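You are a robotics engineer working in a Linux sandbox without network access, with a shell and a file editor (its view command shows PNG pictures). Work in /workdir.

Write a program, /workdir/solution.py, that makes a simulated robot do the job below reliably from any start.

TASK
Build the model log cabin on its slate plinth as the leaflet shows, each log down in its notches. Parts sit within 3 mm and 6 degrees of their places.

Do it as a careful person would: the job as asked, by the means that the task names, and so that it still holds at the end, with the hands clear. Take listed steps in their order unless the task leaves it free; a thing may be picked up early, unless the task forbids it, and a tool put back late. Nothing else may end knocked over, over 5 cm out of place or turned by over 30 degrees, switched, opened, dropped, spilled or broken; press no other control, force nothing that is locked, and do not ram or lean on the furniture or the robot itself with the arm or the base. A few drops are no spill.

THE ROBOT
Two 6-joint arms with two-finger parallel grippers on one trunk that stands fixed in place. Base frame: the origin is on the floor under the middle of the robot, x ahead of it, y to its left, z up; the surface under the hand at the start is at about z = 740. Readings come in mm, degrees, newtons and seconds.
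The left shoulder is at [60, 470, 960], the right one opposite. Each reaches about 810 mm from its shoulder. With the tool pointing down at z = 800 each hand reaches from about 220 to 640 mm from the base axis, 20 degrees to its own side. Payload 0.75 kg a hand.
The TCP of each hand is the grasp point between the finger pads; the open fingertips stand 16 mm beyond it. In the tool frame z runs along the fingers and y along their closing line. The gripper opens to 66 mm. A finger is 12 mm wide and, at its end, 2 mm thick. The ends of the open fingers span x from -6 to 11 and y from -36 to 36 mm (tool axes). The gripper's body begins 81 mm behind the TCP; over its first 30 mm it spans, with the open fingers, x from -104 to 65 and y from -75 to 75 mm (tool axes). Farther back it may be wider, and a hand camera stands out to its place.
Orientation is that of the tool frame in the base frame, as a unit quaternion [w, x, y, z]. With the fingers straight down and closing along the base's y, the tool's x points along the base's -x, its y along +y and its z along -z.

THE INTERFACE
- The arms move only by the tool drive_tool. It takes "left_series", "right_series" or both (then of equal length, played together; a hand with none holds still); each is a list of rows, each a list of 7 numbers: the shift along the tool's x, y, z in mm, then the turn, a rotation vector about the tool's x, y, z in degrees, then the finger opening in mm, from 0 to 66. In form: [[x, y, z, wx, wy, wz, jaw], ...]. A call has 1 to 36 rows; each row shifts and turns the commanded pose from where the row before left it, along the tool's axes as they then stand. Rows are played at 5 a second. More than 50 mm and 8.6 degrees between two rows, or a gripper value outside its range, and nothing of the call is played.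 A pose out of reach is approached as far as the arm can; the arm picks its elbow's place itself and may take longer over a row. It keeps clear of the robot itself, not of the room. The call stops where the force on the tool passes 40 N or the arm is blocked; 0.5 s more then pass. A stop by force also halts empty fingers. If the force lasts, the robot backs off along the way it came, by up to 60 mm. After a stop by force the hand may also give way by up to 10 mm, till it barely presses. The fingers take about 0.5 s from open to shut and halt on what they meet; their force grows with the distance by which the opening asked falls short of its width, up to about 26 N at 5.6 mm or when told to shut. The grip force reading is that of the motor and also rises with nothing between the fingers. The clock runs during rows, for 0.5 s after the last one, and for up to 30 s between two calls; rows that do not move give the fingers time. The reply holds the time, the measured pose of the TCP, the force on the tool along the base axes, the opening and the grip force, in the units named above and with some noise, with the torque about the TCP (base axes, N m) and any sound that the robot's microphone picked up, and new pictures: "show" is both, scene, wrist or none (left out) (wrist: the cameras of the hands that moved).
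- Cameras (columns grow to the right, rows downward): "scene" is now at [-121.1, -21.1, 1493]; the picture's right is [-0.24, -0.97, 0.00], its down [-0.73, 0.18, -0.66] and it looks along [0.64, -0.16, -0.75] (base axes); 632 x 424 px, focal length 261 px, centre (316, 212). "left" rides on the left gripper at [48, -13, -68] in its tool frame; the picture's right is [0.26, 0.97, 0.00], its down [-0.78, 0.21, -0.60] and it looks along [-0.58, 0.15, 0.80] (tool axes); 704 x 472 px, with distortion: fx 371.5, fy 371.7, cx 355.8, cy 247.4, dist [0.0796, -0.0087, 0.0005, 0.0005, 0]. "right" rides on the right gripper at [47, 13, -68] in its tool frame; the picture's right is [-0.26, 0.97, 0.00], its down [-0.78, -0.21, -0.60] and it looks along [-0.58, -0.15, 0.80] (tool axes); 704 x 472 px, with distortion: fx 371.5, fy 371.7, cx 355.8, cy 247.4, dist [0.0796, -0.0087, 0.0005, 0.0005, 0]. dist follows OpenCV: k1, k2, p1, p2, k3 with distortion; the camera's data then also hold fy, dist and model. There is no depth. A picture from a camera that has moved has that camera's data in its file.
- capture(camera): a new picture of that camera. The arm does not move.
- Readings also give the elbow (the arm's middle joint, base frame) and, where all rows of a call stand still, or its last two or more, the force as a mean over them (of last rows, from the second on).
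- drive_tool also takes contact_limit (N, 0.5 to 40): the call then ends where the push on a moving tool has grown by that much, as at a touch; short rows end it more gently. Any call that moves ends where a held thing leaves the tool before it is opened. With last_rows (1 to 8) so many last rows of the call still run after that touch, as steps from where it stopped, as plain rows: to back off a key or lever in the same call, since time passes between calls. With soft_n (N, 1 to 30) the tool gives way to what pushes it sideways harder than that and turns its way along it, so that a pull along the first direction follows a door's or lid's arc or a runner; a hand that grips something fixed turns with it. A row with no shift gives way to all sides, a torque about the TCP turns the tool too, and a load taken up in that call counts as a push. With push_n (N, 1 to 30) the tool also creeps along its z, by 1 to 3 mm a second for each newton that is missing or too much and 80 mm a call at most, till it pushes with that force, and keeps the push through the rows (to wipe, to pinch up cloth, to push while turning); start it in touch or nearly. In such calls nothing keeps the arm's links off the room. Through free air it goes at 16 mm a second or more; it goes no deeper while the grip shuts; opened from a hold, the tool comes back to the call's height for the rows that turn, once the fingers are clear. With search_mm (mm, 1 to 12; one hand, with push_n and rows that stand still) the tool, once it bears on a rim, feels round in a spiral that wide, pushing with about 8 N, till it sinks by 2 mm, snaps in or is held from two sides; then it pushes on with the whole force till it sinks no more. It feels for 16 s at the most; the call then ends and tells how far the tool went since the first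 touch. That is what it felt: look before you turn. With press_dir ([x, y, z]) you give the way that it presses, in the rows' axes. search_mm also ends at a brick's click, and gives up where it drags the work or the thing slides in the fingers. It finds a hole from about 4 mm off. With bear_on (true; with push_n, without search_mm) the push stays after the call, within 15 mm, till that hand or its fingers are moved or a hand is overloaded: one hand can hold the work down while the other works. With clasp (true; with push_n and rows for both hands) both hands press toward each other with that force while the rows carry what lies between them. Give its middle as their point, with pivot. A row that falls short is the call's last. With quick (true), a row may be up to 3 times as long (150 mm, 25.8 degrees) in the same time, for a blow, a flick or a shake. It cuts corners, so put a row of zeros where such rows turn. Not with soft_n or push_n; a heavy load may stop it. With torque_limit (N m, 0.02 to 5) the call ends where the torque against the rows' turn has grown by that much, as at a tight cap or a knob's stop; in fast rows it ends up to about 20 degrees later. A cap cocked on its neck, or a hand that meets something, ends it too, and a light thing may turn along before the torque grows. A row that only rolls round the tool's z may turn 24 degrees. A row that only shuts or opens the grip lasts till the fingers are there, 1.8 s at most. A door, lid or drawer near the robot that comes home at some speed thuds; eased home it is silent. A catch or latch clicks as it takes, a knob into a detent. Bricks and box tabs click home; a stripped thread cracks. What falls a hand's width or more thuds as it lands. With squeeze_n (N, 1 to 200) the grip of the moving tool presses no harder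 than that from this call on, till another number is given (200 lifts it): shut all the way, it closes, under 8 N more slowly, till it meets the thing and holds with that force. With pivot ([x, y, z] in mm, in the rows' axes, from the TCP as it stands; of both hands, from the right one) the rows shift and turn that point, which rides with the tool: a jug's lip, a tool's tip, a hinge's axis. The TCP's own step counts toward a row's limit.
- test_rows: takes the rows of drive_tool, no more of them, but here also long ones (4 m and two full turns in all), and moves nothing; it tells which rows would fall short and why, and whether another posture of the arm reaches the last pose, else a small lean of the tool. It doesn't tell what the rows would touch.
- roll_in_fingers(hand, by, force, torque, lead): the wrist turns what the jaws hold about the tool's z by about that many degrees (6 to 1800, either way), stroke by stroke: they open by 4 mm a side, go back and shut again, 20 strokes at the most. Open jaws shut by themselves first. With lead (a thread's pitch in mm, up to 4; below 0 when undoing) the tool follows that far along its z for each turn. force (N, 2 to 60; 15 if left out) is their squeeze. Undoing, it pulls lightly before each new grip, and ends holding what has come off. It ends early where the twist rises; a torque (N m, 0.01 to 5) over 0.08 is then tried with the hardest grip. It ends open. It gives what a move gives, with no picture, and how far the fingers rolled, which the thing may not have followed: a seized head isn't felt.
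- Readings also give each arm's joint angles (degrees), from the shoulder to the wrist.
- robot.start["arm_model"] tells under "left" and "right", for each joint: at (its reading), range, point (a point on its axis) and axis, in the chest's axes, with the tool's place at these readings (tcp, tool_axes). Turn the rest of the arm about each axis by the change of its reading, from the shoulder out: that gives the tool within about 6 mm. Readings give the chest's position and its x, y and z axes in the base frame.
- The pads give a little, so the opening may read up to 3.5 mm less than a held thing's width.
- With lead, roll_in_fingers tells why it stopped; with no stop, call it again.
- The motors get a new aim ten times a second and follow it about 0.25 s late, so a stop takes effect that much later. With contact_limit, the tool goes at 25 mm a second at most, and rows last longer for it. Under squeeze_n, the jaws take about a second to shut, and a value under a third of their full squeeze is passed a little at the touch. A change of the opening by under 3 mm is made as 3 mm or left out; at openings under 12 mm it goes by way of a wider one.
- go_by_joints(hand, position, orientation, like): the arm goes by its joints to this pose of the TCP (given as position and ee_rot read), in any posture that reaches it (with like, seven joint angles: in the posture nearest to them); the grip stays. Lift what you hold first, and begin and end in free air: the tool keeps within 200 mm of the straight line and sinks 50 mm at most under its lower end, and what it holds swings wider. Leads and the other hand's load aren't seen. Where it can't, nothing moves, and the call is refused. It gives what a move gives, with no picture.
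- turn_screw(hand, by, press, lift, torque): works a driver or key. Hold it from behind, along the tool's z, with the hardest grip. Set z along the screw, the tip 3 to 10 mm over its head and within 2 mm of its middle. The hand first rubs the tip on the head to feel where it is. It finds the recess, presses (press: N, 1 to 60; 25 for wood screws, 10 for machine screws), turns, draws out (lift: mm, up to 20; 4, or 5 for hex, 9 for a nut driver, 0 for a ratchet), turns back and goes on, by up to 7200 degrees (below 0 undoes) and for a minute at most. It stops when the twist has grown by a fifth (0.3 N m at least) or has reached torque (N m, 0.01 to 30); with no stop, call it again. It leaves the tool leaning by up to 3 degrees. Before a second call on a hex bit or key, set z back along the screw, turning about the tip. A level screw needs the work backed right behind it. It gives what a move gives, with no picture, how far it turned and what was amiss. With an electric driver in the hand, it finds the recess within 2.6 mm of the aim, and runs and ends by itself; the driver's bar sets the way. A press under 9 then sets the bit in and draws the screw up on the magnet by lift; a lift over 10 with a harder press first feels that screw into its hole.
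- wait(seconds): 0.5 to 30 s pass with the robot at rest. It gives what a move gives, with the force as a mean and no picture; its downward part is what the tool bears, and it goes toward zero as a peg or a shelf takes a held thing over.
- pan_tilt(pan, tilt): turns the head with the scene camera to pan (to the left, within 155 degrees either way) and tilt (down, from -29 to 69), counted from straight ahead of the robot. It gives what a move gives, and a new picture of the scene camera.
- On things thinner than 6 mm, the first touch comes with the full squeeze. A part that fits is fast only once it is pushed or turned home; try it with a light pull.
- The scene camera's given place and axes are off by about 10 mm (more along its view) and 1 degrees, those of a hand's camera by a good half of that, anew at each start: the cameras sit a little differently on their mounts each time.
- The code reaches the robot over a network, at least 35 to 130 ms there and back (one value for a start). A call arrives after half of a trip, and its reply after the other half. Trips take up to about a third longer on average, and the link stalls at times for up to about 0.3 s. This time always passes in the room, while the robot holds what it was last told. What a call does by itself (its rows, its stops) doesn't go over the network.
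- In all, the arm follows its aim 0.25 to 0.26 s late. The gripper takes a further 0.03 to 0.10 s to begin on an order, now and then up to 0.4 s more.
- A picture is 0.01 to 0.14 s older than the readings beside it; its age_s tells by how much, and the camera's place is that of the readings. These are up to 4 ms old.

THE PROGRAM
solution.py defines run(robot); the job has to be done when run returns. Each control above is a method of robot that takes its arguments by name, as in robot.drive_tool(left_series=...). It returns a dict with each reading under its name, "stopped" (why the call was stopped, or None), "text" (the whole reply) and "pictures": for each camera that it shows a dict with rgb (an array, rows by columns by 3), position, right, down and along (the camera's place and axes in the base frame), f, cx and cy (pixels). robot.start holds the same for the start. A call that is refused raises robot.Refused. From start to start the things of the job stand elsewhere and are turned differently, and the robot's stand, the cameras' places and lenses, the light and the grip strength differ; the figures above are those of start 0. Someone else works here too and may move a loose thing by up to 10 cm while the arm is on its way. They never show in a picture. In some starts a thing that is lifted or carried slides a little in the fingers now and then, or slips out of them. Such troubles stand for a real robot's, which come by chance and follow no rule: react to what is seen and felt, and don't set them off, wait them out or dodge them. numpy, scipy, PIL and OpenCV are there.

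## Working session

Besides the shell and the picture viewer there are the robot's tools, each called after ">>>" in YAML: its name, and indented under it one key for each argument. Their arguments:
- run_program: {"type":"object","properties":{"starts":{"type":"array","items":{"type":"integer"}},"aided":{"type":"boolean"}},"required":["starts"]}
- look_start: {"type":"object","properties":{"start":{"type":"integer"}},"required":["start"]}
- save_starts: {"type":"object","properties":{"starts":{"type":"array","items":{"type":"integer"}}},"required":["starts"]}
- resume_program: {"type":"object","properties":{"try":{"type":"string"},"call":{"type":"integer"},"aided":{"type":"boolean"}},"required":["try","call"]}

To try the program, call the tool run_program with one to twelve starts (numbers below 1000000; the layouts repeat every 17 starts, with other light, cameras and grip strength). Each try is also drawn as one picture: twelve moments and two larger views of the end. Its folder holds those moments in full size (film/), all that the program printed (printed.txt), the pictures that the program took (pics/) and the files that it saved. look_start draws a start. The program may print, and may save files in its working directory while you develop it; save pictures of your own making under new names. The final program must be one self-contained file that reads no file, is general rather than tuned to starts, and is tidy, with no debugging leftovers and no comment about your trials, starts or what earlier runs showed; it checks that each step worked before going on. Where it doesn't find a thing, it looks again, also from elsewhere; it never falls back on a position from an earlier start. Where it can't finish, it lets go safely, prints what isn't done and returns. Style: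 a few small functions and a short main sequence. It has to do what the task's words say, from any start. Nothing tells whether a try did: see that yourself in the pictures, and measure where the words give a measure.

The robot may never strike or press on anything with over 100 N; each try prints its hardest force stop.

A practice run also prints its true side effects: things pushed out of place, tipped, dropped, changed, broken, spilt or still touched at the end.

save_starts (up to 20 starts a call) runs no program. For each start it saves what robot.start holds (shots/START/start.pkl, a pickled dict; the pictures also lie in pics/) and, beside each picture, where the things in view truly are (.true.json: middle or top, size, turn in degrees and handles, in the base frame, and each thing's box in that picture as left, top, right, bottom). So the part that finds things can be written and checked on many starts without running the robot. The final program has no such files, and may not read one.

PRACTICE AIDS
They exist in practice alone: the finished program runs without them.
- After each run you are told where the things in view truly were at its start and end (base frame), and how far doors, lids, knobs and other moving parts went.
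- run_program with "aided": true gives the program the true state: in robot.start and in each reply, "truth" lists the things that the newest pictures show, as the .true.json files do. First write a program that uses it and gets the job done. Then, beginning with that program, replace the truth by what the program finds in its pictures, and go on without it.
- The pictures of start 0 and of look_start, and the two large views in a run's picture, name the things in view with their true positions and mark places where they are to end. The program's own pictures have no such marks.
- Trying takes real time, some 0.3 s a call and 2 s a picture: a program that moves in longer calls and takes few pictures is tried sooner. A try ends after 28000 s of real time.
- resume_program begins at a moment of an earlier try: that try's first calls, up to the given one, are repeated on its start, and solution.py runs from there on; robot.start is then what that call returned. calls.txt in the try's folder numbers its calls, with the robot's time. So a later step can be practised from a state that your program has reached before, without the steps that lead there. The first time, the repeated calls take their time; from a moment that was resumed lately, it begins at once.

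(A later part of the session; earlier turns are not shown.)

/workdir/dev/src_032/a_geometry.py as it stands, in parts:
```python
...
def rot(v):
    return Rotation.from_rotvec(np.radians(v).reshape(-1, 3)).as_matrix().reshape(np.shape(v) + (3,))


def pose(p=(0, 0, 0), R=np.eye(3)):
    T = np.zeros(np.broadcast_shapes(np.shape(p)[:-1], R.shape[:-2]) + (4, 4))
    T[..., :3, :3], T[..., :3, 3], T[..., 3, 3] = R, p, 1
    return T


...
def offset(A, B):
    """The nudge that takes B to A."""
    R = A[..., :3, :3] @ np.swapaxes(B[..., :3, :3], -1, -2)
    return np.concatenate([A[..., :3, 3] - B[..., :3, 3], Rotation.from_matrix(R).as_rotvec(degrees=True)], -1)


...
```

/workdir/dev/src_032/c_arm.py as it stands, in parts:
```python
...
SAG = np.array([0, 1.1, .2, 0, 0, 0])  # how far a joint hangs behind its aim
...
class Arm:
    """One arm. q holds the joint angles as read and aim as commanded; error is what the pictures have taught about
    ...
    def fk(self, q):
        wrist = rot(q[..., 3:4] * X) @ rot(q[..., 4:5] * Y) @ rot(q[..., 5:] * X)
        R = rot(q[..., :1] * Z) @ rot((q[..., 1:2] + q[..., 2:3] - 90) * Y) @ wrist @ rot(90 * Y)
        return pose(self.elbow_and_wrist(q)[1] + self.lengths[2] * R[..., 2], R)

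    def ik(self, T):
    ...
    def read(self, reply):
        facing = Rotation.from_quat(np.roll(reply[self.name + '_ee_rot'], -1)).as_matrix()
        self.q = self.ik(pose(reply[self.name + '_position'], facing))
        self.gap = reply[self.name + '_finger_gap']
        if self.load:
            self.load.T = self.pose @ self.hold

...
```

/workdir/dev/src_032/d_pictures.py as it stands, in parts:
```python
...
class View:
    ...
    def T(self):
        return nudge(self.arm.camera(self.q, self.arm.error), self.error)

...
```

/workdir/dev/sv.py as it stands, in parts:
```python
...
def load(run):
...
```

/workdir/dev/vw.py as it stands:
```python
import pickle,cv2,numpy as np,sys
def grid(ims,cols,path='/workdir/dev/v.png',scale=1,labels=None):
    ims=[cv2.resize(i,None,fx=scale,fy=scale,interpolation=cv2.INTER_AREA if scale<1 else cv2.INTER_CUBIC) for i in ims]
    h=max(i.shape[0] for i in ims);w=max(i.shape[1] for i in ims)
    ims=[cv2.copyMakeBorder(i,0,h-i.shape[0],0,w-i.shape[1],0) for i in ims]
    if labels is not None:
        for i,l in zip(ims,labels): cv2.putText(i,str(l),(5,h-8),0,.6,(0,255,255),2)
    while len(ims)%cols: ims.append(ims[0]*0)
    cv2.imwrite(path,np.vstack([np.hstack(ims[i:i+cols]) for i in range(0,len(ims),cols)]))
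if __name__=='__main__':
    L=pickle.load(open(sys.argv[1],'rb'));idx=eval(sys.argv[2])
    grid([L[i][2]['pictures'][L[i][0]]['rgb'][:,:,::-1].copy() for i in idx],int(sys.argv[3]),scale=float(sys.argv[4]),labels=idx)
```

```bash
cd /workdir/dev; export OMP_NUM_THREADS=1 OPENBLAS_NUM_THREADS=1; cat > t72.py <<'E'
# integrate the rows: my aim vs the reading, per call
import sys;sys.path.insert(0,'/workdir/dev')
from off import *
run,h,a,b,st=sys.argv[1],sys.argv[2],int(sys.argv[3]),int(sys.argv[4]),int(sys.argv[5])
f=open(f'/workdir/runs/{run}/rec.pkl','rb');n,k,r=pickle.load(f)
r['pictures']={c:p for c,p in r['pictures'].items()}
arm=Arm(types.SimpleNamespace(start=r),h);T=arm.fk(arm.aim);c=0
for i in range(1,b+1):
    n,k,r=pickle.load(f)
    if n=='go_by_joints' and k['hand']==h: T=pose(k['position'],Rotation.from_quat(np.roll(k['orientation'],-1)).as_matrix()); print(i,'resync')
    if n=='drive_tool' and h+'_series' in k:
        for row in k[h+'_series']: T=T@pose(row[:3],rot(np.array(row[3:6])))
        arm.read(r)
        if r['stopped']: T=arm.fk(arm.q-SAG)
        c+=1
        if i>=a and c%st==0: print(i,len(k[h+'_series']),'q',arm.q.round(0),'aim-q',(arm.ik(T)-arm.q).round(1),'pose',offset(T,arm.fk(arm.q)).round(1))
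E
python t72.py 033_start39 right 780 800 1; python t72.py 033_start39 right 800 1216 14
```

```text
5 resync
347 resync
780 2 q [-44.  17. 134.  20.  42.  29.] aim-q [ 0.5 -0.1  0.6  0.3 -0.5 -0.5] pose [-0.9  3.3 -1.2  0.  -0.1  0.6]
781 2 q [-44.  19. 135.  20.  40.  28.] aim-q [ 0.3  0.   0.7  0.7 -0.8 -0.7] pose [-0.9  3.3 -1.7 -0.  -0.3  0.3]
782 1 q [-44.  20. 135.  21.  39.  27.] aim-q [ 0.4 -0.1  0.7  0.7 -0.7 -0.5] pose [-0.6  3.5 -1.1 -0.  -0.2  0.2]
783 1 q [-43.  21. 135.  22.  37.  26.] aim-q [ 0.5 -0.1  0.7  0.7 -0.6 -0.4] pose [-0.6  3.5 -0.8  0.  -0.2  0.1]
784 1 q [-43.  22. 135.  22.  36.  26.] aim-q [ 0.2  0.   0.6  0.8 -0.6 -0.9] pose [-0.8  3.1 -1.1  0.1 -0.3  0.2]
785 1 q [-43.  23. 136.  23.  35.  26.] aim-q [ 0.3 -0.   0.6  0.8 -0.7 -1.1] pose [-0.7  2.9 -1.1 -0.  -0.4  0.5]
786 1 q [-43.  23. 136.  23.  35.  26.] aim-q [ 0.4  0.4  0.7  1.2 -1.3 -1.4] pose [-0.5  3.4 -3.1 -0.1 -0.4  0.5]
787 1 q [-43.  23. 136.  23.  35.  26.] aim-q [ 0.6  1.1  0.8  1.7 -2.  -1.9] pose [-0.5  4.  -5.9 -0.1 -0.4  0.5]
788 1 q [-43.  23. 136.  23.  35.  26.] aim-q [ 0.8  1.8  0.9  2.3 -2.8 -2.5] pose [-0.4  4.7 -8.8 -0.1 -0.4  0.6]
789 2 q [-43.  23. 136.  23.  35.  26.] aim-q [ 0.8  1.8  0.8  2.2 -2.7 -2.4] pose [-0.1  4.6 -8.5 -0.1 -0.4  0.6]
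790 1 q [-43.  21. 136.  23.  35.  25.] aim-q [ 0.8  0.7  0.8  1.9 -3.  -1.8] pose [ 2.4  1.1 -5.5 -1.1 -1.   0.3]
791 4 q [-43.  15. 135.  20.  42.  30.] aim-q [ 0.7  0.6  0.6  1.2 -2.8 -0.9] pose [ 3.6 -0.1 -4.9 -1.2 -1.1  0.1]
792 3 q [-43.  11. 135.  18.  47.  32.] aim-q [ 0.7  0.3  0.8  1.1 -2.8 -0.7] pose [ 3.7  0.3 -4.6 -1.2 -1.2  0. ]
793 17 q [14. 30. 93.  5. 73.  6.] aim-q [ 0.8  0.3  0.  -0.  -1.9  0.7] pose [ 4.3  5.6 -3.9  0.1 -1.5 -0. ]
797 1 q [14. 30. 93.  5. 73.  6.] aim-q [ 0.8  0.6  0.1 -0.  -1.8  0.7] pose [ 2.8  5.3 -5.9 -0.  -1.  -0. ]
798 1 q [14. 30. 93.  5. 73.  7.] aim-q [ 0.7  0.5  0.3  0.2 -1.7  0.6] pose [ 1.4  5.4 -5.8  0.1 -0.8 -0. ]
799 1 q [14. 30. 93.  5. 73.  7.] aim-q [ 0.7  0.5  0.4  0.2 -1.6  0.6] pose [ 0.3  5.1 -6.2  0.1 -0.6 -0. ]
800 1 q [14. 30. 93.  5. 73.  7.] aim-q [ 0.7  0.5  0.6  0.2 -1.6  0.6] pose [-0.6  4.9 -6.6  0.  -0.4 -0. ]
5 resync
347 resync
803 1 q [14. 30. 93.  5. 73.  7.] aim-q [ 0.7  0.4  0.8  0.2 -1.9  0.6] pose [-1.   4.8 -6.7  0.1 -0.6 -0.1]
819 2 q [15. 35. 95.  5. 65.  7.] aim-q [ 0.9  0.7  0.3  0.1 -1.7  0.4] pose [ 0.2  5.7 -6.6  0.1 -0.7  0.3]
839 2 q [ 67.  40.  90. -17.  47.  78.] aim-q [ 0.4  1.3 -1.3 -1.  -0.8  1.2] pose [ 2.3  8.6 -4.1  0.7 -0.9  0.1]
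856 1 q [ 12.  14. 115.  23.  52. -98.] aim-q [ 0.8  0.8  0.9  0.5 -2.2  0. ] pose [-0.6  3.6 -7.6 -0.1 -0.5 -0.2]
870 1 q [  13.   20.  119.   26.   43. -102.] aim-q [ 1.2  1.2  0.5  1.4 -2.6 -1.2] pose [ 0.6  6.4 -7.8  0.2 -1.   0.4]
892 1 q [ 46.  62.  48.  28.  52. -58.] aim-q [ 0.5  1.  -1.8  0.2 -0.4 -0.1] pose [ 0.5  9.   0.3  0.9 -0.7  0.4]
906 1 q [ 49.  73.  35.  28.  51. -56.] aim-q [ 0.7 -1.1 -1.3  0.4 -0.8 -0.1] pose [ 1.3 13.4 22.4  2.5 -2.   0.3]
923 1 q [   9.   33.  101.   43.   52. -115.] aim-q [ 1.1  0.8  0.6  1.  -1.9 -1.3] pose [-1.6  6.8 -7.6 -0.1 -0.8  0.6]
943 2 q [ 27.   5. 100.   0.  75.  27.] aim-q [ 0.8 -0.   0.8 -0.3 -1.8  1.1] pose [ 0.5  4.2 -3.9  0.3 -1.  -0.2]
959 2 q [ 56.  49.  74.  -5.  67. -32.] aim-q [ 0.3  0.9 -0.8  0.1 -0.8  0.4] pose [ 0.7  5.9 -4.7  0.6 -0.3 -0.2]
976 1 q [21. 43. 79.  6. 69. 13.] aim-q [ 0.9  0.6  0.4  0.1 -1.5  0.4] pose [-1.1  6.4 -6.8  0.1 -0.5  0.3]
992 1 q [21. 44. 80.  5. 67. 13.] aim-q [ 0.8  0.5  0.1  0.2 -1.2  0.6] pose [-0.7  7.  -5.   0.2 -0.5 -0. ]
1012 1 q [-56.  18. 116.   3.  47.  30.] aim-q [-0.1  0.5  0.9  0.2 -2.  -0.2] pose [-0.7  0.1 -6.2 -0.5 -0.4 -0.1]
1026 1 q [-56.  27. 119.   4.  34.  30.] aim-q [ 0.1  0.   0.8  0.3 -2.5 -0.2] pose [ 1.6 -1.4 -2.5 -1.4 -0.9 -0. ]
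1043 1 q [33. 29. 96.  3. 57. 27.] aim-q [ 0.9  0.6  0.7 -0.1 -2.1  0.6] pose [-2.2  5.2 -7.3  0.3 -0.7  0.3]
1059 4 q [33. 26. 96.  3. 59. 27.] aim-q [ 0.6 -0.5 -0.3 -0.1 -1.3  0.4] pose [ 3.9  7.2  5.   1.1 -1.9  0.2]
1079 1 q [-58.  46.  90.  19.  72.  19.] aim-q [ 0.6  0.4  0.8  0.4 -1.8 -0.4] pose [ 2.8  3.7 -6.7 -0.5 -0.4  0.2]
1096 1 q [13. 38. 80.  7. 93.  6.] aim-q [ 0.6  0.3  0.3  0.2 -1.2  0.4] pose [ 0.7  4.4 -4.7  0.1 -0.6  0.1]
1110 1 q [14. 41. 82.  7. 87.  6.] aim-q [ 0.8  0.7  0.2  0.1 -1.2  0.1] pose [-0.6  5.3 -7.   0.  -0.3  0.6]
1126 4 q [14. 43. 75.  7. 93.  6.] aim-q [ 0.3 -0.   0.   0.  -1.5  0.4] pose [ 3.5  3.2 -2.5  0.1 -1.4 -0.2]
1174 1 q [60. 40. 75. 23. 32. 40.] aim-q [ 0.6  0.9 -1.   0.5 -1.5 -0.2] pose [-0.7  9.8  0.4  1.3 -0.7  0.1]
1199 1 q [  38.   12.  134. -101.   24.   37.] aim-q [ 0.7  2.4  0.1 -4.7  1.4  5.8] pose [ 0.5  2.2 -8.9 -0.2 -0.4 -0.2]
1215 7 q [ 41.   6. 137. -95.  25.  33.] aim-q [ 1.5  1.5 -0.1 -2.9  1.2  4.2] pose [-0.6  6.7 -3.3  0.2 -0.7  0.2]
```

```bash
cd /workdir/src; cat d_pictures.py
```

```text
# ---------------------------------------------------------------- pictures

TINTS = unit(np.exp(PAINT[:, [0, 0, 1]] * [1, 0, -1]))
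STEADY = [.5, .5, .5, .15, .15, .15]  # how far a calibrated camera may be from where it is reckoned
ARM_DOUBT = [15, 15, 15, 1, 1, 1, .1, 3, 3, 3, 3, 3, .3, .3, .3, .4, .4, .3]
RANDOM = np.random.default_rng(0)


class Thing:
    """Something on the table, at pose T."""

    def __init__(self, kind, T):
        self.kind, self.T, self.error = kind, T, np.zeros(6)

    @property
    def middle(self):
        return apply(self.T, (self.kind.low + self.kind.high) / 2)

    def distance(self, points, far=60):
        """How far the points are from it; beyond far, only roughly."""
        p = apply(inv(self.T), points).astype(np.float32)
        d = reduce(np.maximum, np.moveaxis(np.maximum(self.kind.low - p, p - self.kind.high), -1, 0))
        d[d < far] = np.maximum(d[d < far], self.kind.distances(p[d < far]).min(1))
        return d

    def clearance(self, centres, radii):
        return (self.distance(centres, radii + 15) - radii).min(-1)


def camera_pose(picture):
    axes = np.array([picture['right'], picture['down'], picture['along']]).T
    return pose(picture['position'], Rotation.from_matrix(axes).as_matrix())


def hues(rgb, ceiling, paints):
    """How far the hues of these colours are from those of the paints. A channel that is washed out, above the
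    ceiling, may truly be brighter."""
    level = np.log(np.maximum(rgb, 0) + 4) - np.log(TINTS[paints])
    level += (rgb > ceiling) * np.minimum(level.max(-1, keepdims=True) - level, np.maximum(np.log(np.max(ceiling) / ceiling), .2))
    return level[..., :2] - level[..., 1:]


def white_balance(rgb):
    """Gains for red, green and blue that give the table, the trays, the logs and the slate their usual colours."""
    rgb, casts = rgb[rgb[..., 0] > 70], np.arange(-.3, .3, .005)
    hue = hues(rgb[rgb.max(1) < 245], 245, WOOD)
    counts = [np.histogram2d(*(hue - usual).T, casts)[0] for usual in ((0, 0), (-.065, -.072), (.23, -.005), (-.28, -.275))]
    score = sum(weight * np.log(cv2.GaussianBlur(n, (0, 0), 2) + len(hue) / 1e5) for weight, n in zip((2, 1, 1, 1), counts))
    tint = casts[np.array(np.unravel_index(score.argmax(), score.shape))] + .0025
    gains = np.exp([-tint[0], 0, tint[1]])
    wood = norm(hues(rgb * gains, 245 * gains, WOOD), axis=1) < .12
    return (gains * 122 / np.median(rgb[wood, 1])).astype(np.float32)


def cast(scene, rays):
    """Depth, paint and normal of what the rays meet first among (shape, pose in the camera's frame) pairs."""
    depth, paint, normal = np.full(len(rays), 1e4), np.full(len(rays), WOOD), np.zeros((len(rays), 3))
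    for shape, T in scene:
        corners = apply(T, shape.corners)
        flat = corners[:, :2] / np.maximum(corners[:, 2:], .1)
        k = np.flatnonzero(((rays[:, :2] > flat.min(0)) & (rays[:, :2] < flat.max(0))).all(1))
        if len(k) and corners[:, 2].max() > 5:
            d, m, n = shape.cast(T, rays[k])
            nearer = d < depth[k]
            depth[k[nearer]], paint[k[nearer]], normal[k[nearer]] = d[nearer], m[nearer], n[nearer]
    return depth, paint, normal


class View:
    """A hand camera's picture without its distortion and colour cast. error is how far the camera was from where it
    is reckoned, and by how many pixels outlines look swollen."""

    def __init__(self, picture, arm, other):
        self.arm, self.q, self.tool, self.load, self.error = arm, arm.q, arm.pose, arm.load, np.zeros(7)
        self.f, self.centre = np.array([picture['f'], picture['fy']]), np.array([picture['cx'], picture['cy']]) - .5
        self.size = picture['rgb'].shape[1::-1]
        K = np.c_[np.diag([*self.f, 0])[:, :2], [*self.centre, 1]]
        maps = cv2.initUndistortRectifyMap(K, np.array(picture['dist']), None, K, self.size, cv2.CV_32F)
        self.rgb = cv2.remap(picture['rgb'] * arm.balance, *maps, cv2.INTER_CUBIC, borderMode=cv2.BORDER_REPLICATE)
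        self.ceiling = (np.maximum(cv2.blur(picture['rgb'], (5, 5)).max((0, 1)), 225) - 12) * arm.balance
        inside = cv2.remap(np.ones(self.size[::-1], np.uint8), *maps, cv2.INTER_NEAREST)
        self.valid = cv2.erode(inside, np.ones((9, 9)), borderValue=0) > 0
        self.fingers, self.neighbour = ([Thing(FINGERS[s], a.pose @ pose(s * a.gap / 2 * Y)) for s in FINGERS]
                                        for a in (arm, other))
        self.neighbour.append(Thing(PALM, other.pose))

    @property
    def T(self):
        return nudge(self.arm.camera(self.q, self.arm.error), self.error)

    def rides(self, thing):
        return thing is self.load or thing in self.fingers

    def scene(self, things):
        """Shape and pose in the camera's frame for these things and for the hands."""
        into = inv(self.T), inv(self.tool @ self.arm.eye)
        return {t: (t.kind, into[self.rides(t)] @ t.T) for t in [*things, *self.fingers, *self.neighbour]}

    def pixels(self, p):
        return p[..., :2] / np.maximum(p[..., 2:], 1e-3) * self.f + self.centre

    def rays(self, uv):
        return np.c_[(uv - self.centre) / self.f, np.ones(len(uv))]

    def at(self, image, uv):
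        """Looks pixels up in an image that covers the picture at any scale."""
        k = np.clip((uv + .5) * (image.shape[1] / self.size[0]), 0, [image.shape[1] - 1, image.shape[0] - 1]).astype(int)
        return image[k[..., 1], k[..., 0]]

    @cached_property
    def likeness(self):
        """For each pixel, at half scale, the paints that it could show, as bits."""
        rgb = cv2.resize(cv2.GaussianBlur(self.rgb, (0, 0), .8), None, fx=.5, fy=.5, interpolation=cv2.INTER_AREA)
        off = norm(hues(rgb[..., None, :], self.ceiling, range(len(PAINT))), axis=-1) / PAINT[:, 2]
        cost = off ** 2 / 2 + 2 * np.log(PAINT[:, 2])
        light = rgb.max(2, keepdims=True) / PAINT[:, 3]
        like = (cost < cost[..., :BLACK].min(2, keepdims=True) + 1.5) & (off < 4) & (light > .25)
        like[..., [WHITE, PAPER]] &= light[..., [WHITE, PAPER]] > .6
        like[..., [SLATE, GREY]] &= light[..., [SLATE, GREY]] < 1.5
        like[..., PAPER] = cv2.morphologyEx(like[..., PAPER].astype(np.uint8), cv2.MORPH_CLOSE, np.ones((25, 25)))
        like[..., BLACK] = light[..., BLACK] < 2
        return like @ (1 << np.arange(len(PAINT)))

    def outline(self, thing, scene):
        """Where the thing's edges should show: points in the camera's frame, outward normals in the picture, and the
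        paints inside and outside."""
        shape, T = scene[thing]
        points, ways = apply(T, shape.edges[0]), shape.edges[1] @ T[:3, :3].T
        k = np.flatnonzero((points[:, 2] > 20) & (points[:, 2] < 520) & self.at(self.valid, self.pixels(points)))
        k = k[cast(scene.values() if len(k) else [], points[k] / points[k, 2:])[0] > points[k, 2] - .5]
        points, uv = points[k], self.pixels(points[k])
        along = self.pixels(points + ways[k]) - uv
        out = unit(along[:, ::-1] * [1, -1])
        probes = cast(scene.values() if len(k) else [], self.rays(np.vstack([uv + s * out for s in (-.3, .3, -2.5, 2.5)])))
        depth, paint, normal = (np.array(np.split(a, 4)) for a in probes)
        same = paint[0] == paint[1]
        level = (normal[[0, 0, 1]] * normal[[1, 2, 3]]).sum(2) > .8
        faint = same & (level[0] & (np.abs(depth[0] - depth[1]) < 4) | ~level[1] | ~level[2])
        good = (~faint & (paint[:2] == paint[2:]).all(0) & (paint != MASK).all(0)
                & (norm(along, axis=1) * points[:, 2] > .3 * self.f[0]))
        flip = depth[1] < depth[0]
        out[flip] *= -1
        return points[good], out[good], *np.where(flip, paint[1::-1], paint[:2])[:, good]

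    def edges(self, uv, out, inner, outer, reach):
        """The best edges between these paints along each normal: offsets in pixels and merits from 0 to 1."""
        steps = np.arange(-reach - 4, reach + 5.)
        line, across = uv[:, None] + steps[:, None] * out[:, None], out[:, None, ::-1] * [1, -1]
        rgb = sum(cv2.remap(self.rgb, (line + s * across).astype(np.float32), None, cv2.INTER_LINEAR,
                            borderMode=cv2.BORDER_REPLICATE) for s in (-1.3, 0, 1.3)) / 3
        tint = TINTS[inner] - TINTS[outer] * (TINTS[inner] * TINTS[outer]).sum(1, keepdims=True)
        by_hue = ((norm(tint, axis=1) > .08) & (inner != BLACK) & (outer != BLACK))[:, None]
        axis = np.where(by_hue, tint / np.maximum((tint ** 2).sum(1, keepdims=True), 1e-6), 3 ** -.5)
        signal = np.einsum('nsc,nc->ns', rgb, axis)
        inside, outside = (rgb[:, :-6] + rgb[:, 1:-5]) / 2, (rgb[:, 5:-1] + rgb[:, 6:]) / 2
        light = np.maximum(norm(inside, axis=2), norm(outside, axis=2) * ~by_hue)
        drop, contrast = signal[:, 2:-4] - signal[:, 4:-2], np.log(PAINT[inner, 3:] / PAINT[outer, 3:])
        drop = np.where(by_hue, drop, np.where(np.abs(contrast) > .8, drop * np.sign(contrast), np.abs(drop)))
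        strength = (np.maximum(drop, 0) / (light + 30) / np.where(by_hue, .25, .08)) ** 2
        like = [np.exp(-(hues(side, self.ceiling, m[:, None]) ** 2).sum(2) / (8 * PAINT[m, 2:3] ** 2))
                for side, m in ((inside, inner), (outside, outer))]
        left, middle, right = drop[:, :-2], drop[:, 1:-1], drop[:, 2:]
        peak = (middle > left) & (middle >= right)
        merit = (strength / (1 + strength) * like[0] * (.2 + .8 * like[1]))[:, 1:-1] * peak
        offsets = steps[4:-4] + peak * .5 * (left - right) / np.minimum(left - 2 * middle + right, -1e-6)
        best = np.argsort(-merit, axis=1)[:, :4]
        return np.take_along_axis(offsets, best, 1), np.take_along_axis(merit, best, 1)


class Sighting:
    """The edges found near a thing's outline in one view, and how the outline moves with each unknown."""

    def __init__(self, view, thing, scene, reach):
        points, out, inner, outer = view.outline(thing, scene)
        self.view, self.thing, self.clear = view, thing, inner != outer
        if self.clear.sum() < 4:
            return
        self.offsets, self.merits = view.edges(view.pixels(points), out, inner, outer, reach)
        self.offsets -= view.error[6] * self.clear[:, None]
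        camera = thing.T @ inv(scene[thing][1])
        slope = out * view.f / points[:, 2:]
        slope = np.c_[slope, -(slope * points[:, :2]).sum(1) / points[:, 2]] @ camera[:3, :3].T
        own, seen = (np.c_[slope, np.radians(np.cross(apply(camera, points) - T[:3, 3], slope))] for T in (thing.T, camera))
        self.slopes = {thing: own, view: np.c_[-seen * (not view.rides(thing)), self.clear]}

    def match(self, expected, width):
        """Blends the edges near the expected offsets; returns the offsets found and how sure each is."""
        weights = self.merits * np.exp(-(self.offsets - expected[:, None]) ** 2 / (2 * width ** 2))
        total = weights.sum(1)
        return (weights * self.offsets).sum(1) / (total + 1e-9), total / (total + .15)


def doubt(spread, axes=np.eye(3)):
    """The weight matrix for errors of this spread; the first six are shifts along and turns about these axes."""
    into = np.eye(len(spread))
    into[:6, :6] = np.kron(np.eye(2), axes)
    return into @ np.diag(np.power(spread, -2.)) @ into.T


def fit(views, things, unknowns, passes, only=None):
    """Corrects the unknowns (things, views or arms, each with its doubt) so that the things' outlines fall on edges in
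    the views. Each pass is a series of ever narrower search widths. Returns the share of each outline found."""
    ends = np.cumsum([len(u.error) for u in unknowns])
    columns = {u: np.arange(end - len(u.error), end) for u, end in zip(unknowns, ends)}
    for thing in things:
        thing.error = np.zeros(6)
    for widths in passes:
        sightings = sight(views, things, only or things, int(2.5 * widths[0] + 2))
        for s in sightings:
            used = [u for u in s.slopes if u in unknowns]
            s.columns = np.concatenate([np.zeros(0, int), *(columns[u] for u in used)])
            s.J = np.hstack([np.zeros((len(s.clear), 0)), *(s.slopes[u] for u in used)])
        step = solve_edges(sightings, block_diag(*unknowns.values()), np.concatenate([u.error for u in unknowns]), widths)
        for u in unknowns:
            u.error = u.error + step[columns[u]]
            if isinstance(u, Thing):
                u.T = nudge(u.T, step[columns[u]])
    found = {thing: [] for thing in things}
    for s in sightings:
        found[s.thing] += list(s.match(s.J @ step[s.columns], 1.5)[1][s.clear])
    return {thing: sum(sure) / max(len(sure), 20) for thing, sure in found.items()}


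def sight(views, things, wanted, reach):
    sightings = []
    for view in views:
        scene, arm = view.scene(things), view.arm
        sway = 100 * offset(arm.camera(view.q, arm.error + .01 * np.eye(18)), arm.camera(view.q, arm.error))
        for s in (Sighting(view, thing, scene, reach) for thing in wanted):
            if s.clear.sum() >= 4:
                s.slopes[arm] = s.slopes[view][:, :6] @ sway.T
                sightings.append(s)
    return sightings


def solve_edges(sightings, prior, errors, widths):
    step = np.zeros(len(errors))
    for width in np.repeat(widths, 4):
        H, pull = prior.copy(), -prior @ errors
        for s in sightings:
            found, sure = s.match(s.J @ step[s.columns], width)
            weighted = s.J.T * sure * np.where(s.clear, 1, .3 * (width < 3)) / (2 * width) ** 2
            H[np.ix_(s.columns, s.columns)] += weighted @ s.J
            pull[s.columns] += weighted @ found
        step = np.linalg.solve(H, pull)
    return step


def climb(score, poses, spreads):
    """Random search for the best-scoring pose: ever fewer of these poses are improved by ever smaller steps."""
    for k, spread in enumerate(spreads):
        best = poses[np.argsort(-score(poses))[:max(40 >> k, 3)]]
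        tries = np.tile(best, (10 + 90 // len(best), 1, 1))
        steps = RANDOM.normal(0, .85, (len(tries), 6)) ** 3 * spread
        steps[:, :3] = steps[:, :1] * tries[:, :3, 0] + steps[:, 1:2] * np.cross(Z, tries[:, :3, 0]) + steps[:, 2:3] * Z
        tries[len(best):] = nudge(tries, steps)[len(best):]
        poses = tries[score(tries).reshape(-1, len(best)).argmax(0) * len(best) + np.arange(len(best))]
    return poses[score(poses).argmax()]


def evidence(likeness, new, known):
    """1 where only the new paint suits a pixel, 0 where the known one does too, and -1 where the new one doesn't."""
    return np.where(likeness >> new & 1, ~likeness >> known & 1, -1)


class Canvas:
    """A view's colours, set against what the known things would show there."""

    def __init__(self, view, things):
        self.view, self.T, self.eye = view, view.T, view.T[:3, 3]
        grid = np.dstack(np.meshgrid(*(np.arange(.5, n, 4) for n in view.size)))
        self.rays, self.likeness = view.rays(grid.reshape(-1, 2)), view.at(view.likeness, grid)
        depth, paint, _ = cast(view.scene(things).values(), self.rays)
        self.depth, self.paint = depth.reshape(grid.shape[:2]) * view.at(view.valid, grid), paint.reshape(grid.shape[:2])

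    def cover(self, thing):
        """The cells in which a new thing would show, with its depth and paint there."""
        depth, paint, _ = cast([(thing.kind, inv(self.T) @ thing.T)], self.rays)
        nearer = depth < self.depth.ravel()
        return nearer.reshape(self.depth.shape), depth[nearer], paint[nearer]

    def add(self, thing):
        cells, depth, paint = self.cover(thing)
        self.depth[cells], self.paint[cells] = depth, paint

    def gain(self, thing):
        """For each paint, the number of cells that a new thing would account for, less those that speak against it."""
        cells, _, paint = self.cover(thing)
        return np.bincount(paint, evidence(self.likeness[cells], paint, self.paint[cells]), len(PAINT))

    def blobs(self, paint):
        """Patches of this paint over the work area that nothing known accounts for, each as rays in the base frame."""
        rays = self.rays @ self.T[:3, :3].T
        spots = meet(self.eye, rays, TABLE + 30)
        ahead = (rays[:, 2] < -.2) & (spots[:, 0] > 170) & (spots[:, 0] < 800) & (np.abs(spots[:, 1]) < 850)
        known = (self.paint == paint) | (self.paint == PAPER) | (self.depth < 110)
        free = (cv2.dilate(known.astype(np.uint8), np.ones((3, 3))) == 0) & ahead.reshape(known.shape)
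        free &= evidence(self.likeness, paint, self.paint) > 0
        count, labels = cv2.connectedComponents(free.astype(np.uint8), connectivity=4)
        return [rays[labels.ravel() == k] for k in 1 + np.argsort(-np.bincount(labels.ravel(), minlength=count)[1:])[:8]]

    def prospect(self, place):
        """How well the surroundings of a place show."""
        p = apply(inv(self.T), place + np.vstack([lathe(20, [0]), lathe(60, [0])]))
        return np.mean((self.view.at(self.depth, self.view.pixels(p)) > np.abs(p[:, 2] - 30)) * 100 / norm(p, axis=1))

    def votes(self, kind, poses):
        """A quick stand-in for gain, for many poses of a kind at once."""
        points, normals, paints = (a[:120] for a in kind.skin)
        T = (inv(self.T) @ poses).astype(np.float32)
        p = apply(T, points)
        uv = self.view.pixels(p)
        facing = np.maximum(-(unit(p) * (normals @ np.swapaxes(T[:, :3, :3], 1, 2))).sum(2), 0)
        facing *= ((p[..., 2] > 10) & (p[..., 2] < self.view.at(self.depth, uv) + 6)) / np.maximum(p[..., 2] / 300, 1) ** 2
        return (facing * evidence(self.view.at(self.view.likeness, uv), paints, self.view.at(self.paint, uv))).sum(1)
```

```bash
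cd /workdir/src; cat f_finding.py
```

```text
# ---------------------------------------------------------------- finding things

LEVEL, FREE = np.array([1, 1, 1e-4, 1e-4, 1e-4, 1]), np.ones(6)
SEEN, GLIMPSED = .55, .3  # the share of its outline that a thing must show to be found, and to be found again


def fit_mount(view):
    """Finds how the camera sits on the hand from the fingers in its picture."""
    arm, gap = view.arm, norm(view.fingers[0].T[:3, 3] - view.fingers[1].T[:3, 3])
    both, fits, view.fingers = Shape(finger(1, gap) + finger(-1, gap)), [], []
    while len(fits) < 40 and (len(fits) < 6 or max(share for share, _ in fits) < .55):
        hand = Thing(both, pose(RANDOM.normal(0, 4 * bool(fits), 3)) @ view.tool)
        fits.append((fit([view], [hand], {hand: doubt([8, 8, 8, .15, .15, .15])}, [(12, 8, 5), (4, 2, 1)])[hand], hand.T))
    arm.mount = inv(max(fits, key=lambda f: f[0])[1]) @ view.T


def guess(eye, ray, witnesses, kind, rest, propped):
    """The pose on this ray from the eye in which the kind best suits the witnesses' colours, resting that way on a floor
    or else propped up on something."""
    def score(poses):
        astray = norm(np.cross(apply(poses, points[:60]) - eye, unit(ray)), axis=2).min(1) > max(11, kind.size / 12)
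        return sum(canvas.votes(kind, poses) for canvas in witnesses) - 1e3 * astray
    n, points = 6000 if propped else 1200, kind.skin[0][kind.skin[2] == kind.paint]
    R = rot(RANDOM.uniform(0, 360, (n, 1)) * Z) @ rot(RANDOM.laplace(0, 12 * propped, (n, 3))) @ rest
    floor = RANDOM.choice(FLOORS, n) + RANDOM.uniform(0, 125 * propped, n) - (R[:, 2] @ kind.corners.T).min(1)
    spot = np.einsum('nij,nj->ni', R, RANDOM.choice(points, n))
    spreads = [(FREE if propped else LEVEL) * [kind.size / 20, kind.size / 30, 4, 5, 5, 6] * s for s in (2, 1.5, 1, .6, .4, .25)]
    return climb(score, pose(meet(eye, ray, (floor if kind.grips else TABLE) + spot[:, 2]) - spot, R),
                 spreads + [FREE * s for s in (2, 2, 1) if kind.grips])


def settle(thing, within=2.5):
    """Makes a thing that is about level on one of the floors lie exactly so; tells whether it is."""
    kind = thing.kind
    ups = (kind.rests[:, None] @ kind.alike[:, :3, :3])[:, :, 2].reshape(-1, 3) @ thing.T[:3, :3].T
    T = nudge(thing.T, np.r_[0, 0, 0, np.degrees(np.cross(ups[ups[:, 2].argmax()], Z))])
    above = apply(T, kind.corners)[:, 2].min() - FLOORS if kind.grips else T[2, 3:] - TABLE
    T[2, 3] -= above[np.abs(above).argmin()]
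    level = apart(kind, T, thing.T) < within
    thing.T = T if level else thing.T
    return level


def apart(kind, A, B):
    """How far a corner of the kind moves at most between two poses."""
    return norm(apply(A, kind.corners) - apply(B, kind.corners), axis=-1).max(-1)


def refit(thing, views, things, width=5, ways=FREE):
    """Fits one thing to the views; returns the share of its outline that was found."""
    scene = [thing, *(t for t in things if t is not thing)]
    fit(views, scene, {thing: doubt(width * ways)}, [(width, 4), (3, 2)], [thing])
    return fit(views, scene, {thing: doubt(3 * (LEVEL if settle(thing) else ways))}, [(3, 1.2)], [thing])[thing]


def mottle(logs, views, things):
    """For each of these guesses at one log, how unevenly lit its faces would be round the notches."""
    sums, count = np.zeros(len(logs)), 1
    for view, end in itertools.product(views, (1, -1)):
        scene = view.scene(things + logs)
        p = apply(scene[logs[0]][1], RANDOM.uniform(-1, 1, (1200, 3)) * [16, 9, 9] + end * (logs[0].kind.high[0] - 22) * X)
        p = p[(p[:, 2] > 20) & view.at(view.valid, view.pixels(p))]
        hits = [cast([scene.pop(log)], p / p[:, 2:]) for log in logs]
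        shown = np.max([depth for depth, _, _ in hits], 0) < cast(scene.values(), p / p[:, 2:])[0]
        light = np.log(np.abs(view.at(view.rgb, view.pixels(p[shown]))[:, 0]) + 10)
        for k, (_, _, normals) in enumerate(hits if len(light) > 200 else []):
            face = np.unique(normals[shown] @ [1, 3.1, 7.7], return_inverse=True)[1]
            sums[k] += len(light) * np.log(np.var(light - (np.bincount(face, light) / np.bincount(face))[face]) + 1e-4)
        count += len(light)
    return sums / count


def try_sides(thing, views, things, width=3, ways=FREE):
    """Like refit, but also tries a log on its other sides."""
    if thing.kind not in LOGS:
        return refit(thing, views, things, width, ways)
    others = [t for t in things if t is not thing]
    trials = [Thing(thing.kind, thing.T @ pose(R=roll)) for roll in thing.kind.rests]
    shares = np.array([refit(trial, views, others, width, ways) for trial in trials])
    likely = [.1 * (abs(trial.T[2, 1]) < .38) + .05 * (trial is trials[0]) for trial in trials]
    best = np.argmax(shares + likely - mottle(trials, views, others) / 2)
    P('  sides', thing.kind.name, shares, mottle(trials, views, others), np.array([t.T[2, 2] for t in trials]), best) ##
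    thing.T = trials[best].T
    return shares[best]


def try_lengths(log, views, things):
    """Makes a log as long, and shifts it along itself as far, as suits the colours best."""
    canvases = [Canvas(view, [t for t in things if t is not log] + ROOM[1:]) for view in views]
    trials = [Thing(kind, log.T @ pose(x * X)) for kind in LOGS for x in np.linspace(-35, 35, 9)]
    best = max(trials, key=lambda trial: sum(canvas.gain(trial).sum() for canvas in canvases))
    if best.kind is not log.kind or norm(best.middle - log.middle) > 1: P('  length', log.kind.name, log.middle, '->', best.kind.name, best.middle) ##
    log.kind, log.T = best.kind, best.T


def nearest(views, thing, count):
    return sorted(views, key=lambda view: norm(view.T[:3, 3] - thing.middle))[:count]


def overlap(thing, things):
    points = apply(thing.T, thing.kind.skin[0])
    return -min(np.percentile(t.distance(points), 3) for t in things if t is not thing)


def missing(things, kinds):
    return sum(kind.count for kind in kinds) - sum(thing.kind in kinds for thing in things)


def stands(thing):
    """The holder that an upright door or flagpole stands in."""
    return [Thing(STANDS[thing.kind], thing.T)] if thing.kind in STANDS and thing.T[2, 2] > .9 else []


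def spot_things(views, things, kinds, propped=False):
    """The things of these kinds that the views show besides the known ones."""
    canvases, found = [Canvas(view, things + ROOM[1:]) for view in views], []
    for paint, family in itertools.groupby(kinds, lambda kind: kind.paint):
        family, duds = list(family), []
        while missing(things + found, family) > 0 and len(duds) < 14:
            patches = [(canvas, rays, meet(canvas.eye, rays.mean(0), TABLE + 25))
                       for canvas in canvases for rays in canvas.blobs(paint)]
            patches = [p for p in patches if sum(norm(p[2] - dud) < 40 for dud in duds) < 2]
            if not patches:
                break
            canvas, rays, place = max(patches, key=lambda p: len(p[1]) * RANDOM.uniform(.6, 1))
            witnesses = sorted(canvases, key=lambda c: -c.prospect(place) - 9 * (c is canvas))[:16 if paint == PAPER else 7]
            new = explain(canvas.eye, rays[int(len(rays) * RANDOM.uniform(.3, .7))], witnesses, family, things + found, propped)
            new += [stand for thing in new for stand in stands(thing)]
            for thing, canvas in itertools.product(new, canvases):
                canvas.add(thing)
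            found += new
            duds += [] if new else [place]
    return found


def explain(eye, ray, witnesses, kinds, things, propped):
    """A list with the thing that lies on this ray, or with none if colours and outline bear none out."""
    def gain(thing, paint=slice(None)):
        return sum(c.gain(thing)[paint].sum() for c in witnesses)
    guesses = [Thing(kind, guess(eye, ray, witnesses, kind, rest, propped and bool(kind.grips)))
               for kind in kinds for rest in kind.rests[:1 if kind in LOGS else None]]
    guesses += [Thing(g.kind, pose(g.middle, rot(180 * Z)) @ pose(-g.middle) @ g.T) for g in guesses if g.kind in (PLINTH, ROOF)]
    guesses += [Thing(GABLE, pose((*g.middle[:2], FLOORS[1]), rot(np.degrees(np.arctan2(g.T[1, 0], g.T[0, 0])) * Z)))
                for g in guesses if g.kind is SHORT]
    bar = .6 * max(1, *map(gain, guesses))
    shares = {g: refit(g, [c.view for c in witnesses], things + stands(g), 3 + g.kind.size / 25)
              for g in guesses if gain(g) > bar and gain(g, g.kind.paint) > 0}
    P('  explain', *['| %s %d/%d %.2f %s %s' % (g.kind.name, gain(g), gain(g, g.kind.paint), shares[g], g.T[:3, 3].round(), g.T[2, :3]) for g in shares]) ##
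    sound = [g for g in shares if shares[g] > SEEN - .1 and gain(g, g.kind.paint) > 0
             and (not g.kind.grips or overlap(g, things + ROOM) < 5)]
    return sorted(sound, key=lambda g: -gain(g) * shares[g] ** 2 * (4 + settle(g)))[:1]


def calibrate(bench, views, passes):
    """Fits all things that aren't built in to these views; before the building has begun, also the arms' errors."""
    fixed = bench.cabin + bench.arms if bench.built else []
    things = {t: doubt(5 * (LEVEL if settle(t, 2.5 if t.kind.grips else np.inf) else FREE))
              for t in bench.things if t.kind.count and t not in fixed}
    arms = {arm: doubt(ARM_DOUBT) for arm in bench.arms if arm not in fixed}
    return fit(views, bench.things, things | arms | {view: doubt(STEADY + [.4]) for view in views}, passes, things)


def views_around(bench, place, arms):
    return [view for bearing in (180, 270, 0, 90) for view in bench.look(place + 50 * side(bearing, 90), 380, side(bearing), arms)]


def take_bearings(bench):
    """Finds the plinth, and from the views of it how each arm errs."""
    for y in (-200, 200, -500, 500, -350, 0, 350):
        for first in spot_things(bench.look((430, y, TABLE), 400, side(180, 10)), [], [PLINTH]):
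            views = [view for arm in bench.arms for view in views_around(bench, first.middle, [arm])]
            seen = {view: plinth.T for view in views for plinth in spot_things([view], [], [PLINTH])}
            poses = np.array([first.T, *seen.values()])
            plinth = Thing(PLINTH, min(poses, key=lambda T: apart(PLINTH, T, poses).sum()))
            settle(plinth, np.inf)
            views = [view for view in seen if apart(PLINTH, seen[view], plinth.T) < 75]
            P('bearings', [(v.arm.name, round(apart(PLINTH, seen[v], plinth.T))) for v in seen]) ##
            if len(views) > 3 and {view.arm for view in views} == set(bench.arms):
                for view in views:
                    view.error[:6] = offset(plinth.T @ inv(seen[view]) @ view.T, view.T)
                bench.things = [plinth]
                calibrate(bench, views, [(3,), (4, 2), (2, 1)])
                return views
    raise Failed('the plinth is not to be seen')


def check_plinth(bench):
    """Looks whether the plinth is still in its place, and finds it again if not; returns the views."""
    plinth, before = bench.plinth, bench.plinth.T
    views = views_around(bench, plinth.middle, bench.arms)
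    share = refit(plinth, views, bench.things, ways=LEVEL)
    P('plinth %.2f' % share, offset(plinth.T, before)) ##
    if share < SEEN:
        plinth.T = next((found.T for found in spot_things(views, [], [PLINTH])), before)
    for part in bench.built.values():
        part.T = plinth.T @ inv(before) @ part.T
    return views


def sweep(bench, number):
    """Views of the table on both sides of the plinth; each further sweep is wider and from other sides."""
    ys = np.clip(bench.plinth.T[1, 3] + np.linspace(-1, 1, 8 + number) * (420 + 80 * number), -800, 800)
    rows = [(260, 0, ys), (390, 90 + 180 * number, ys[::-1]), (520 + 30 * number, 180, ys)]
    bench.room = [*ROOM, UNSEEN, Thing(SITE, bench.plinth.T)]
    try:
        return [view for x, bearing, row in rows for k, y in enumerate(row)
                for view in bench.look((x, y, TABLE), 300, side(bearing + 40 * (-1) ** (k + number), 20 + 5 * number))]
    finally:
        bench.room = ROOM


def take_stock(bench, views, propped, lenience):
    """Adds the things that the views show, and keeps those whose outlines bear them out; tells whether the kit adds up."""
    bench.things += spot_things(views, bench.things, KINDS, propped)
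    for part in bench.loose:
        if part.kind in LOGS and not bench.on_site(part):
            try_lengths(part, nearest(views, part, 16), bench.things)
    shares = calibrate(bench, views, [(5, 3), (2, 1.2)])
    P('survey', ' | '.join('%s %.2f' % (t.kind.name, shares[t]) for t in shares if t not in bench.cabin and t.kind.count)) ##
    usual = np.median([shares[t] for t in bench.loose] or 0)
    sure = [t for t in shares if t not in bench.cabin and missing(bench.things, [t.kind]) >= 0
            and shares[t] > max(SEEN, usual * {LONG: .88, SHORT: .88, GABLE: .8}.get(t.kind, 0)) - lenience]
    bench.things = bench.cabin + sure + [stand for thing in sure for stand in stands(thing)]
    return not missing(bench.things, KINDS)


def survey(bench, views):
    """Finds all loose things anew, looking again until the kit adds up."""
    bench.go_home()
    views, number = views + sweep(bench, 0), 0
    bench.things = bench.cabin + list(filter(bench.on_site, bench.loose))
    while not any(take_stock(bench, views, propped, .04 * number) for propped in (False, False, True)) and number < 3:
        number += 1
        views += sweep(bench, number)
    for part in bench.loose:
        try_sides(part, nearest(views, part, 6), bench.things)
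```

```bash
cd /workdir/dev; export OMP_NUM_THREADS=1 OPENBLAS_NUM_THREADS=1; cat t39.py; grep -n "STEP 18" -A200 ../runs/033_start40/out.txt | grep -v "creep\|slack\|sink\|explain\|sides" | cut -c1-190 | head -60
```

```text
import sys;sys.path.insert(0,'/workdir/dev')
from off import *
run=sys.argv[1];V={n:view_at(run,n) for n in eval(sys.argv[2])}
grid([draw(v,b.things) for b,v in V.values()],int(sys.argv[3]),scale=float(sys.argv[4]),labels=list(V))
1393:STEP 18 flagpole call 1545 time 2217.4 cpu 244 03:56:29
1394-plan right flagpole [500.4   84.89 749.3 ] cost 4.3 grip 7 jaw 24 [51.26 65.59 39.84  3.62 29.65 -3.4 ] [ 0.41  0.57 -0.71] cant 0
1395-  seen 0.69 [-0.61 -1.38 -0.   -0.   -0.   -1.17] call 1549
1406-  gap 5.8 8.2
1417-  seating 1.0 direct 1.0 onward 16.0
1418-  route right 1 leeway 7.8 need 6.8 short -1.0
1419-  watch [-77.34  52.99  47.98  34.84  54.64 -63.27] [-77.14 277.38 -33.24]
1420-TROUBLE the plinth is not where it was call 1574 
1432:STEP 18 flagpole call 1591 time 2275.3 cpu 246 03:57:30
1433-  seating 1.0 direct 1.0 onward 16.0
1434-  route right 7 leeway 7.8 need 6.8 short -1.0
1435-  watch [-77.39  52.98  47.86  35.23  54.66 -63.69] [-78.19 278.76 -33.08]
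1436-TROUBLE the plinth is not where it was call 1595 
1446:STEP 18 flagpole call 1610 time 2307.6 cpu 247 03:58:08
1447-  seating 1.0 direct 1.0 onward 16.0
1448-  route right 11 leeway 7.8 need 6.8 short -1.0
1449-  watch [-77.34  52.96  47.55  34.88  54.87 -63.1 ] [-80.22 280.5  -33.03]
1450-TROUBLE the plinth is not where it was call 1614 
1480-plinth 0.80 [ 0.06  0.   -0.02  0.01  0.03  0.02]
1481-INSPECT 17 chimney 0.80 0.83 [ 0.65  0.02  0.02  0.04  0.02 -0.05] off 0.7 rise 0.0 call 1669
1482-  ALL 0.3 0.3 0.9 1.2 0.2 0.3 1.1 0.9 1.0 0.7 1.2 0.9 0.6 0.6 0.7 0.6 0.5 0.7 tilt [-0. -0.] z 740.0
1483-INSPECT 12 door 0.71 0.78 [ 0.21  0.21 -0.69 -0.11 -0.55 -1.07] off 0.7 rise -0.5 call 1675
1484-  ALL 0.6 0.4 1.0 1.1 0.2 0.6 1.1 1.1 0.6 0.6 1.0 0.8 0.7 0.4 0.5 0.4 0.3 0.3 tilt [0.02 0.05] z 740.0
1487-survey leaflet 0.81 | flagpole 0.71
1488:STEP 18 flagpole call 1727 time 2565.1 cpu 260 04:01:49
1489-plan right flagpole [285.37 132.44 749.3 ] cost 4.9 grip 19 jaw 24 [69.01 60.55 50.83  2.53 38.71 -3.72] [ 0.15  0.48 -0.87] cant 0
1490-  seen 0.59 [-0.73 -1.85 -0.   -0.   -0.   -0.82] call 1731
1501-  gap 6.5 8.2
1514-  seating 0.9 direct 0.9 onward inf
1515-  route right 5 leeway 7.4 need 6.4 short -1.0
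1516-  watch [ -41.     61.47   47.76  -65.48   45.29 -154.  ] [-106.83 -212.4   -26.62]
1517-  cabin 0.79 [ 0.37  0.05  0.19  0.01 -0.03 -0.08] [ 0.3   0.07  0.69 -0.13 -0.08  0.16]
1518-  hold 0.72 0.72 [-1.2   0.01  1.9   0.03  0.43 -0.02] call 1759
1519-  aim: vs nominal [ 0.13  0.01  0.5   0.03  0.83 -0.02] seat [0. 0. 0. 0. 0. 0.] part [-2.74  3.26 49.53  0.17  0.8  -0.12] rise 49.6
1554-  SUNK 1.5 caught 9 [-1.16 -0.56  0.    0.32 -0.03 -0.36]
1555-  cabin 0.78 [ 0.65  0.11 -0.09 -0.06  0.12  0.01] [-0.04  0.03  0.84 -0.12 -0.13  0.19]
1556-  hold 0.70 0.70 [-1.25  0.21  0.14 -0.17 -0.69  0.05] call 1795
1557-  aim: vs nominal [-1.11  0.22  0.64 -0.14  0.14  0.03] seat [0. 0. 0. 0. 0. 0.] part [0.86 0.08 1.81 0.83 0.21 0.5 ] rise 1.9
1564-  STRAIGHTENED [ 0.82  0.79 -0.07  0.77 -0.14  0.03]
1575-INSPECT 18 flagpole 0.73 0.79 [ 0.51  0.17  0.12  0.04 -0.11  0.28] off 0.4 rise 0.1 call 1819
1576-  ALL 0.6 0.5 0.8 0.9 0.1 0.5 0.8 1.0 0.8 0.4 1.3 0.9 0.7 0.6 0.5 0.6 0.5 0.5 0.4 tilt [0.   0.05] z 739.9
1577-INSPECT 18 flagpole 0.73 0.79 [ 0.6   0.18  0.18 -0.04 -0.14  0.56] off 0.5 rise 0.2 call 1826
1578-  ALL 0.6 0.6 0.8 0.9 0.1 0.4 0.7 0.9 0.8 0.4 1.3 1.0 0.8 0.6 0.5 0.6 0.5 0.3 0.5 tilt [-0.01  0.05] z 739.9
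1579-INSPECT 17 chimney 0.80 0.83 [ 0.49 -0.07  0.24  0.04  0.02 -0.12] off 0.6 rise 0.3 call 1834
1580-  ALL 0.5 0.5 0.8 0.9 0.1 0.3 0.9 0.9 0.9 0.5 1.4 1.0 0.8 0.7 0.6 0.7 0.6 0.6 0.7 tilt [-0.01  0.05] z 739.9
1581-INSPECT 12 door 0.20 0.79 [-0.58  0.08 -0.59 -0.31 -1.21 -0.34] off 1.3 rise -0.2 call 1840
1582-  ALL 0.6 0.5 0.8 0.9 0.1 0.4 0.8 0.8 0.8 0.5 1.3 1.0 0.7 0.6 0.7 0.4 0.5 0.8 tilt [-0.04  0.08] z 740.0
1583-TROUBLE a part has come out of place call 1840 
1584-END ['door'] call 1846
```

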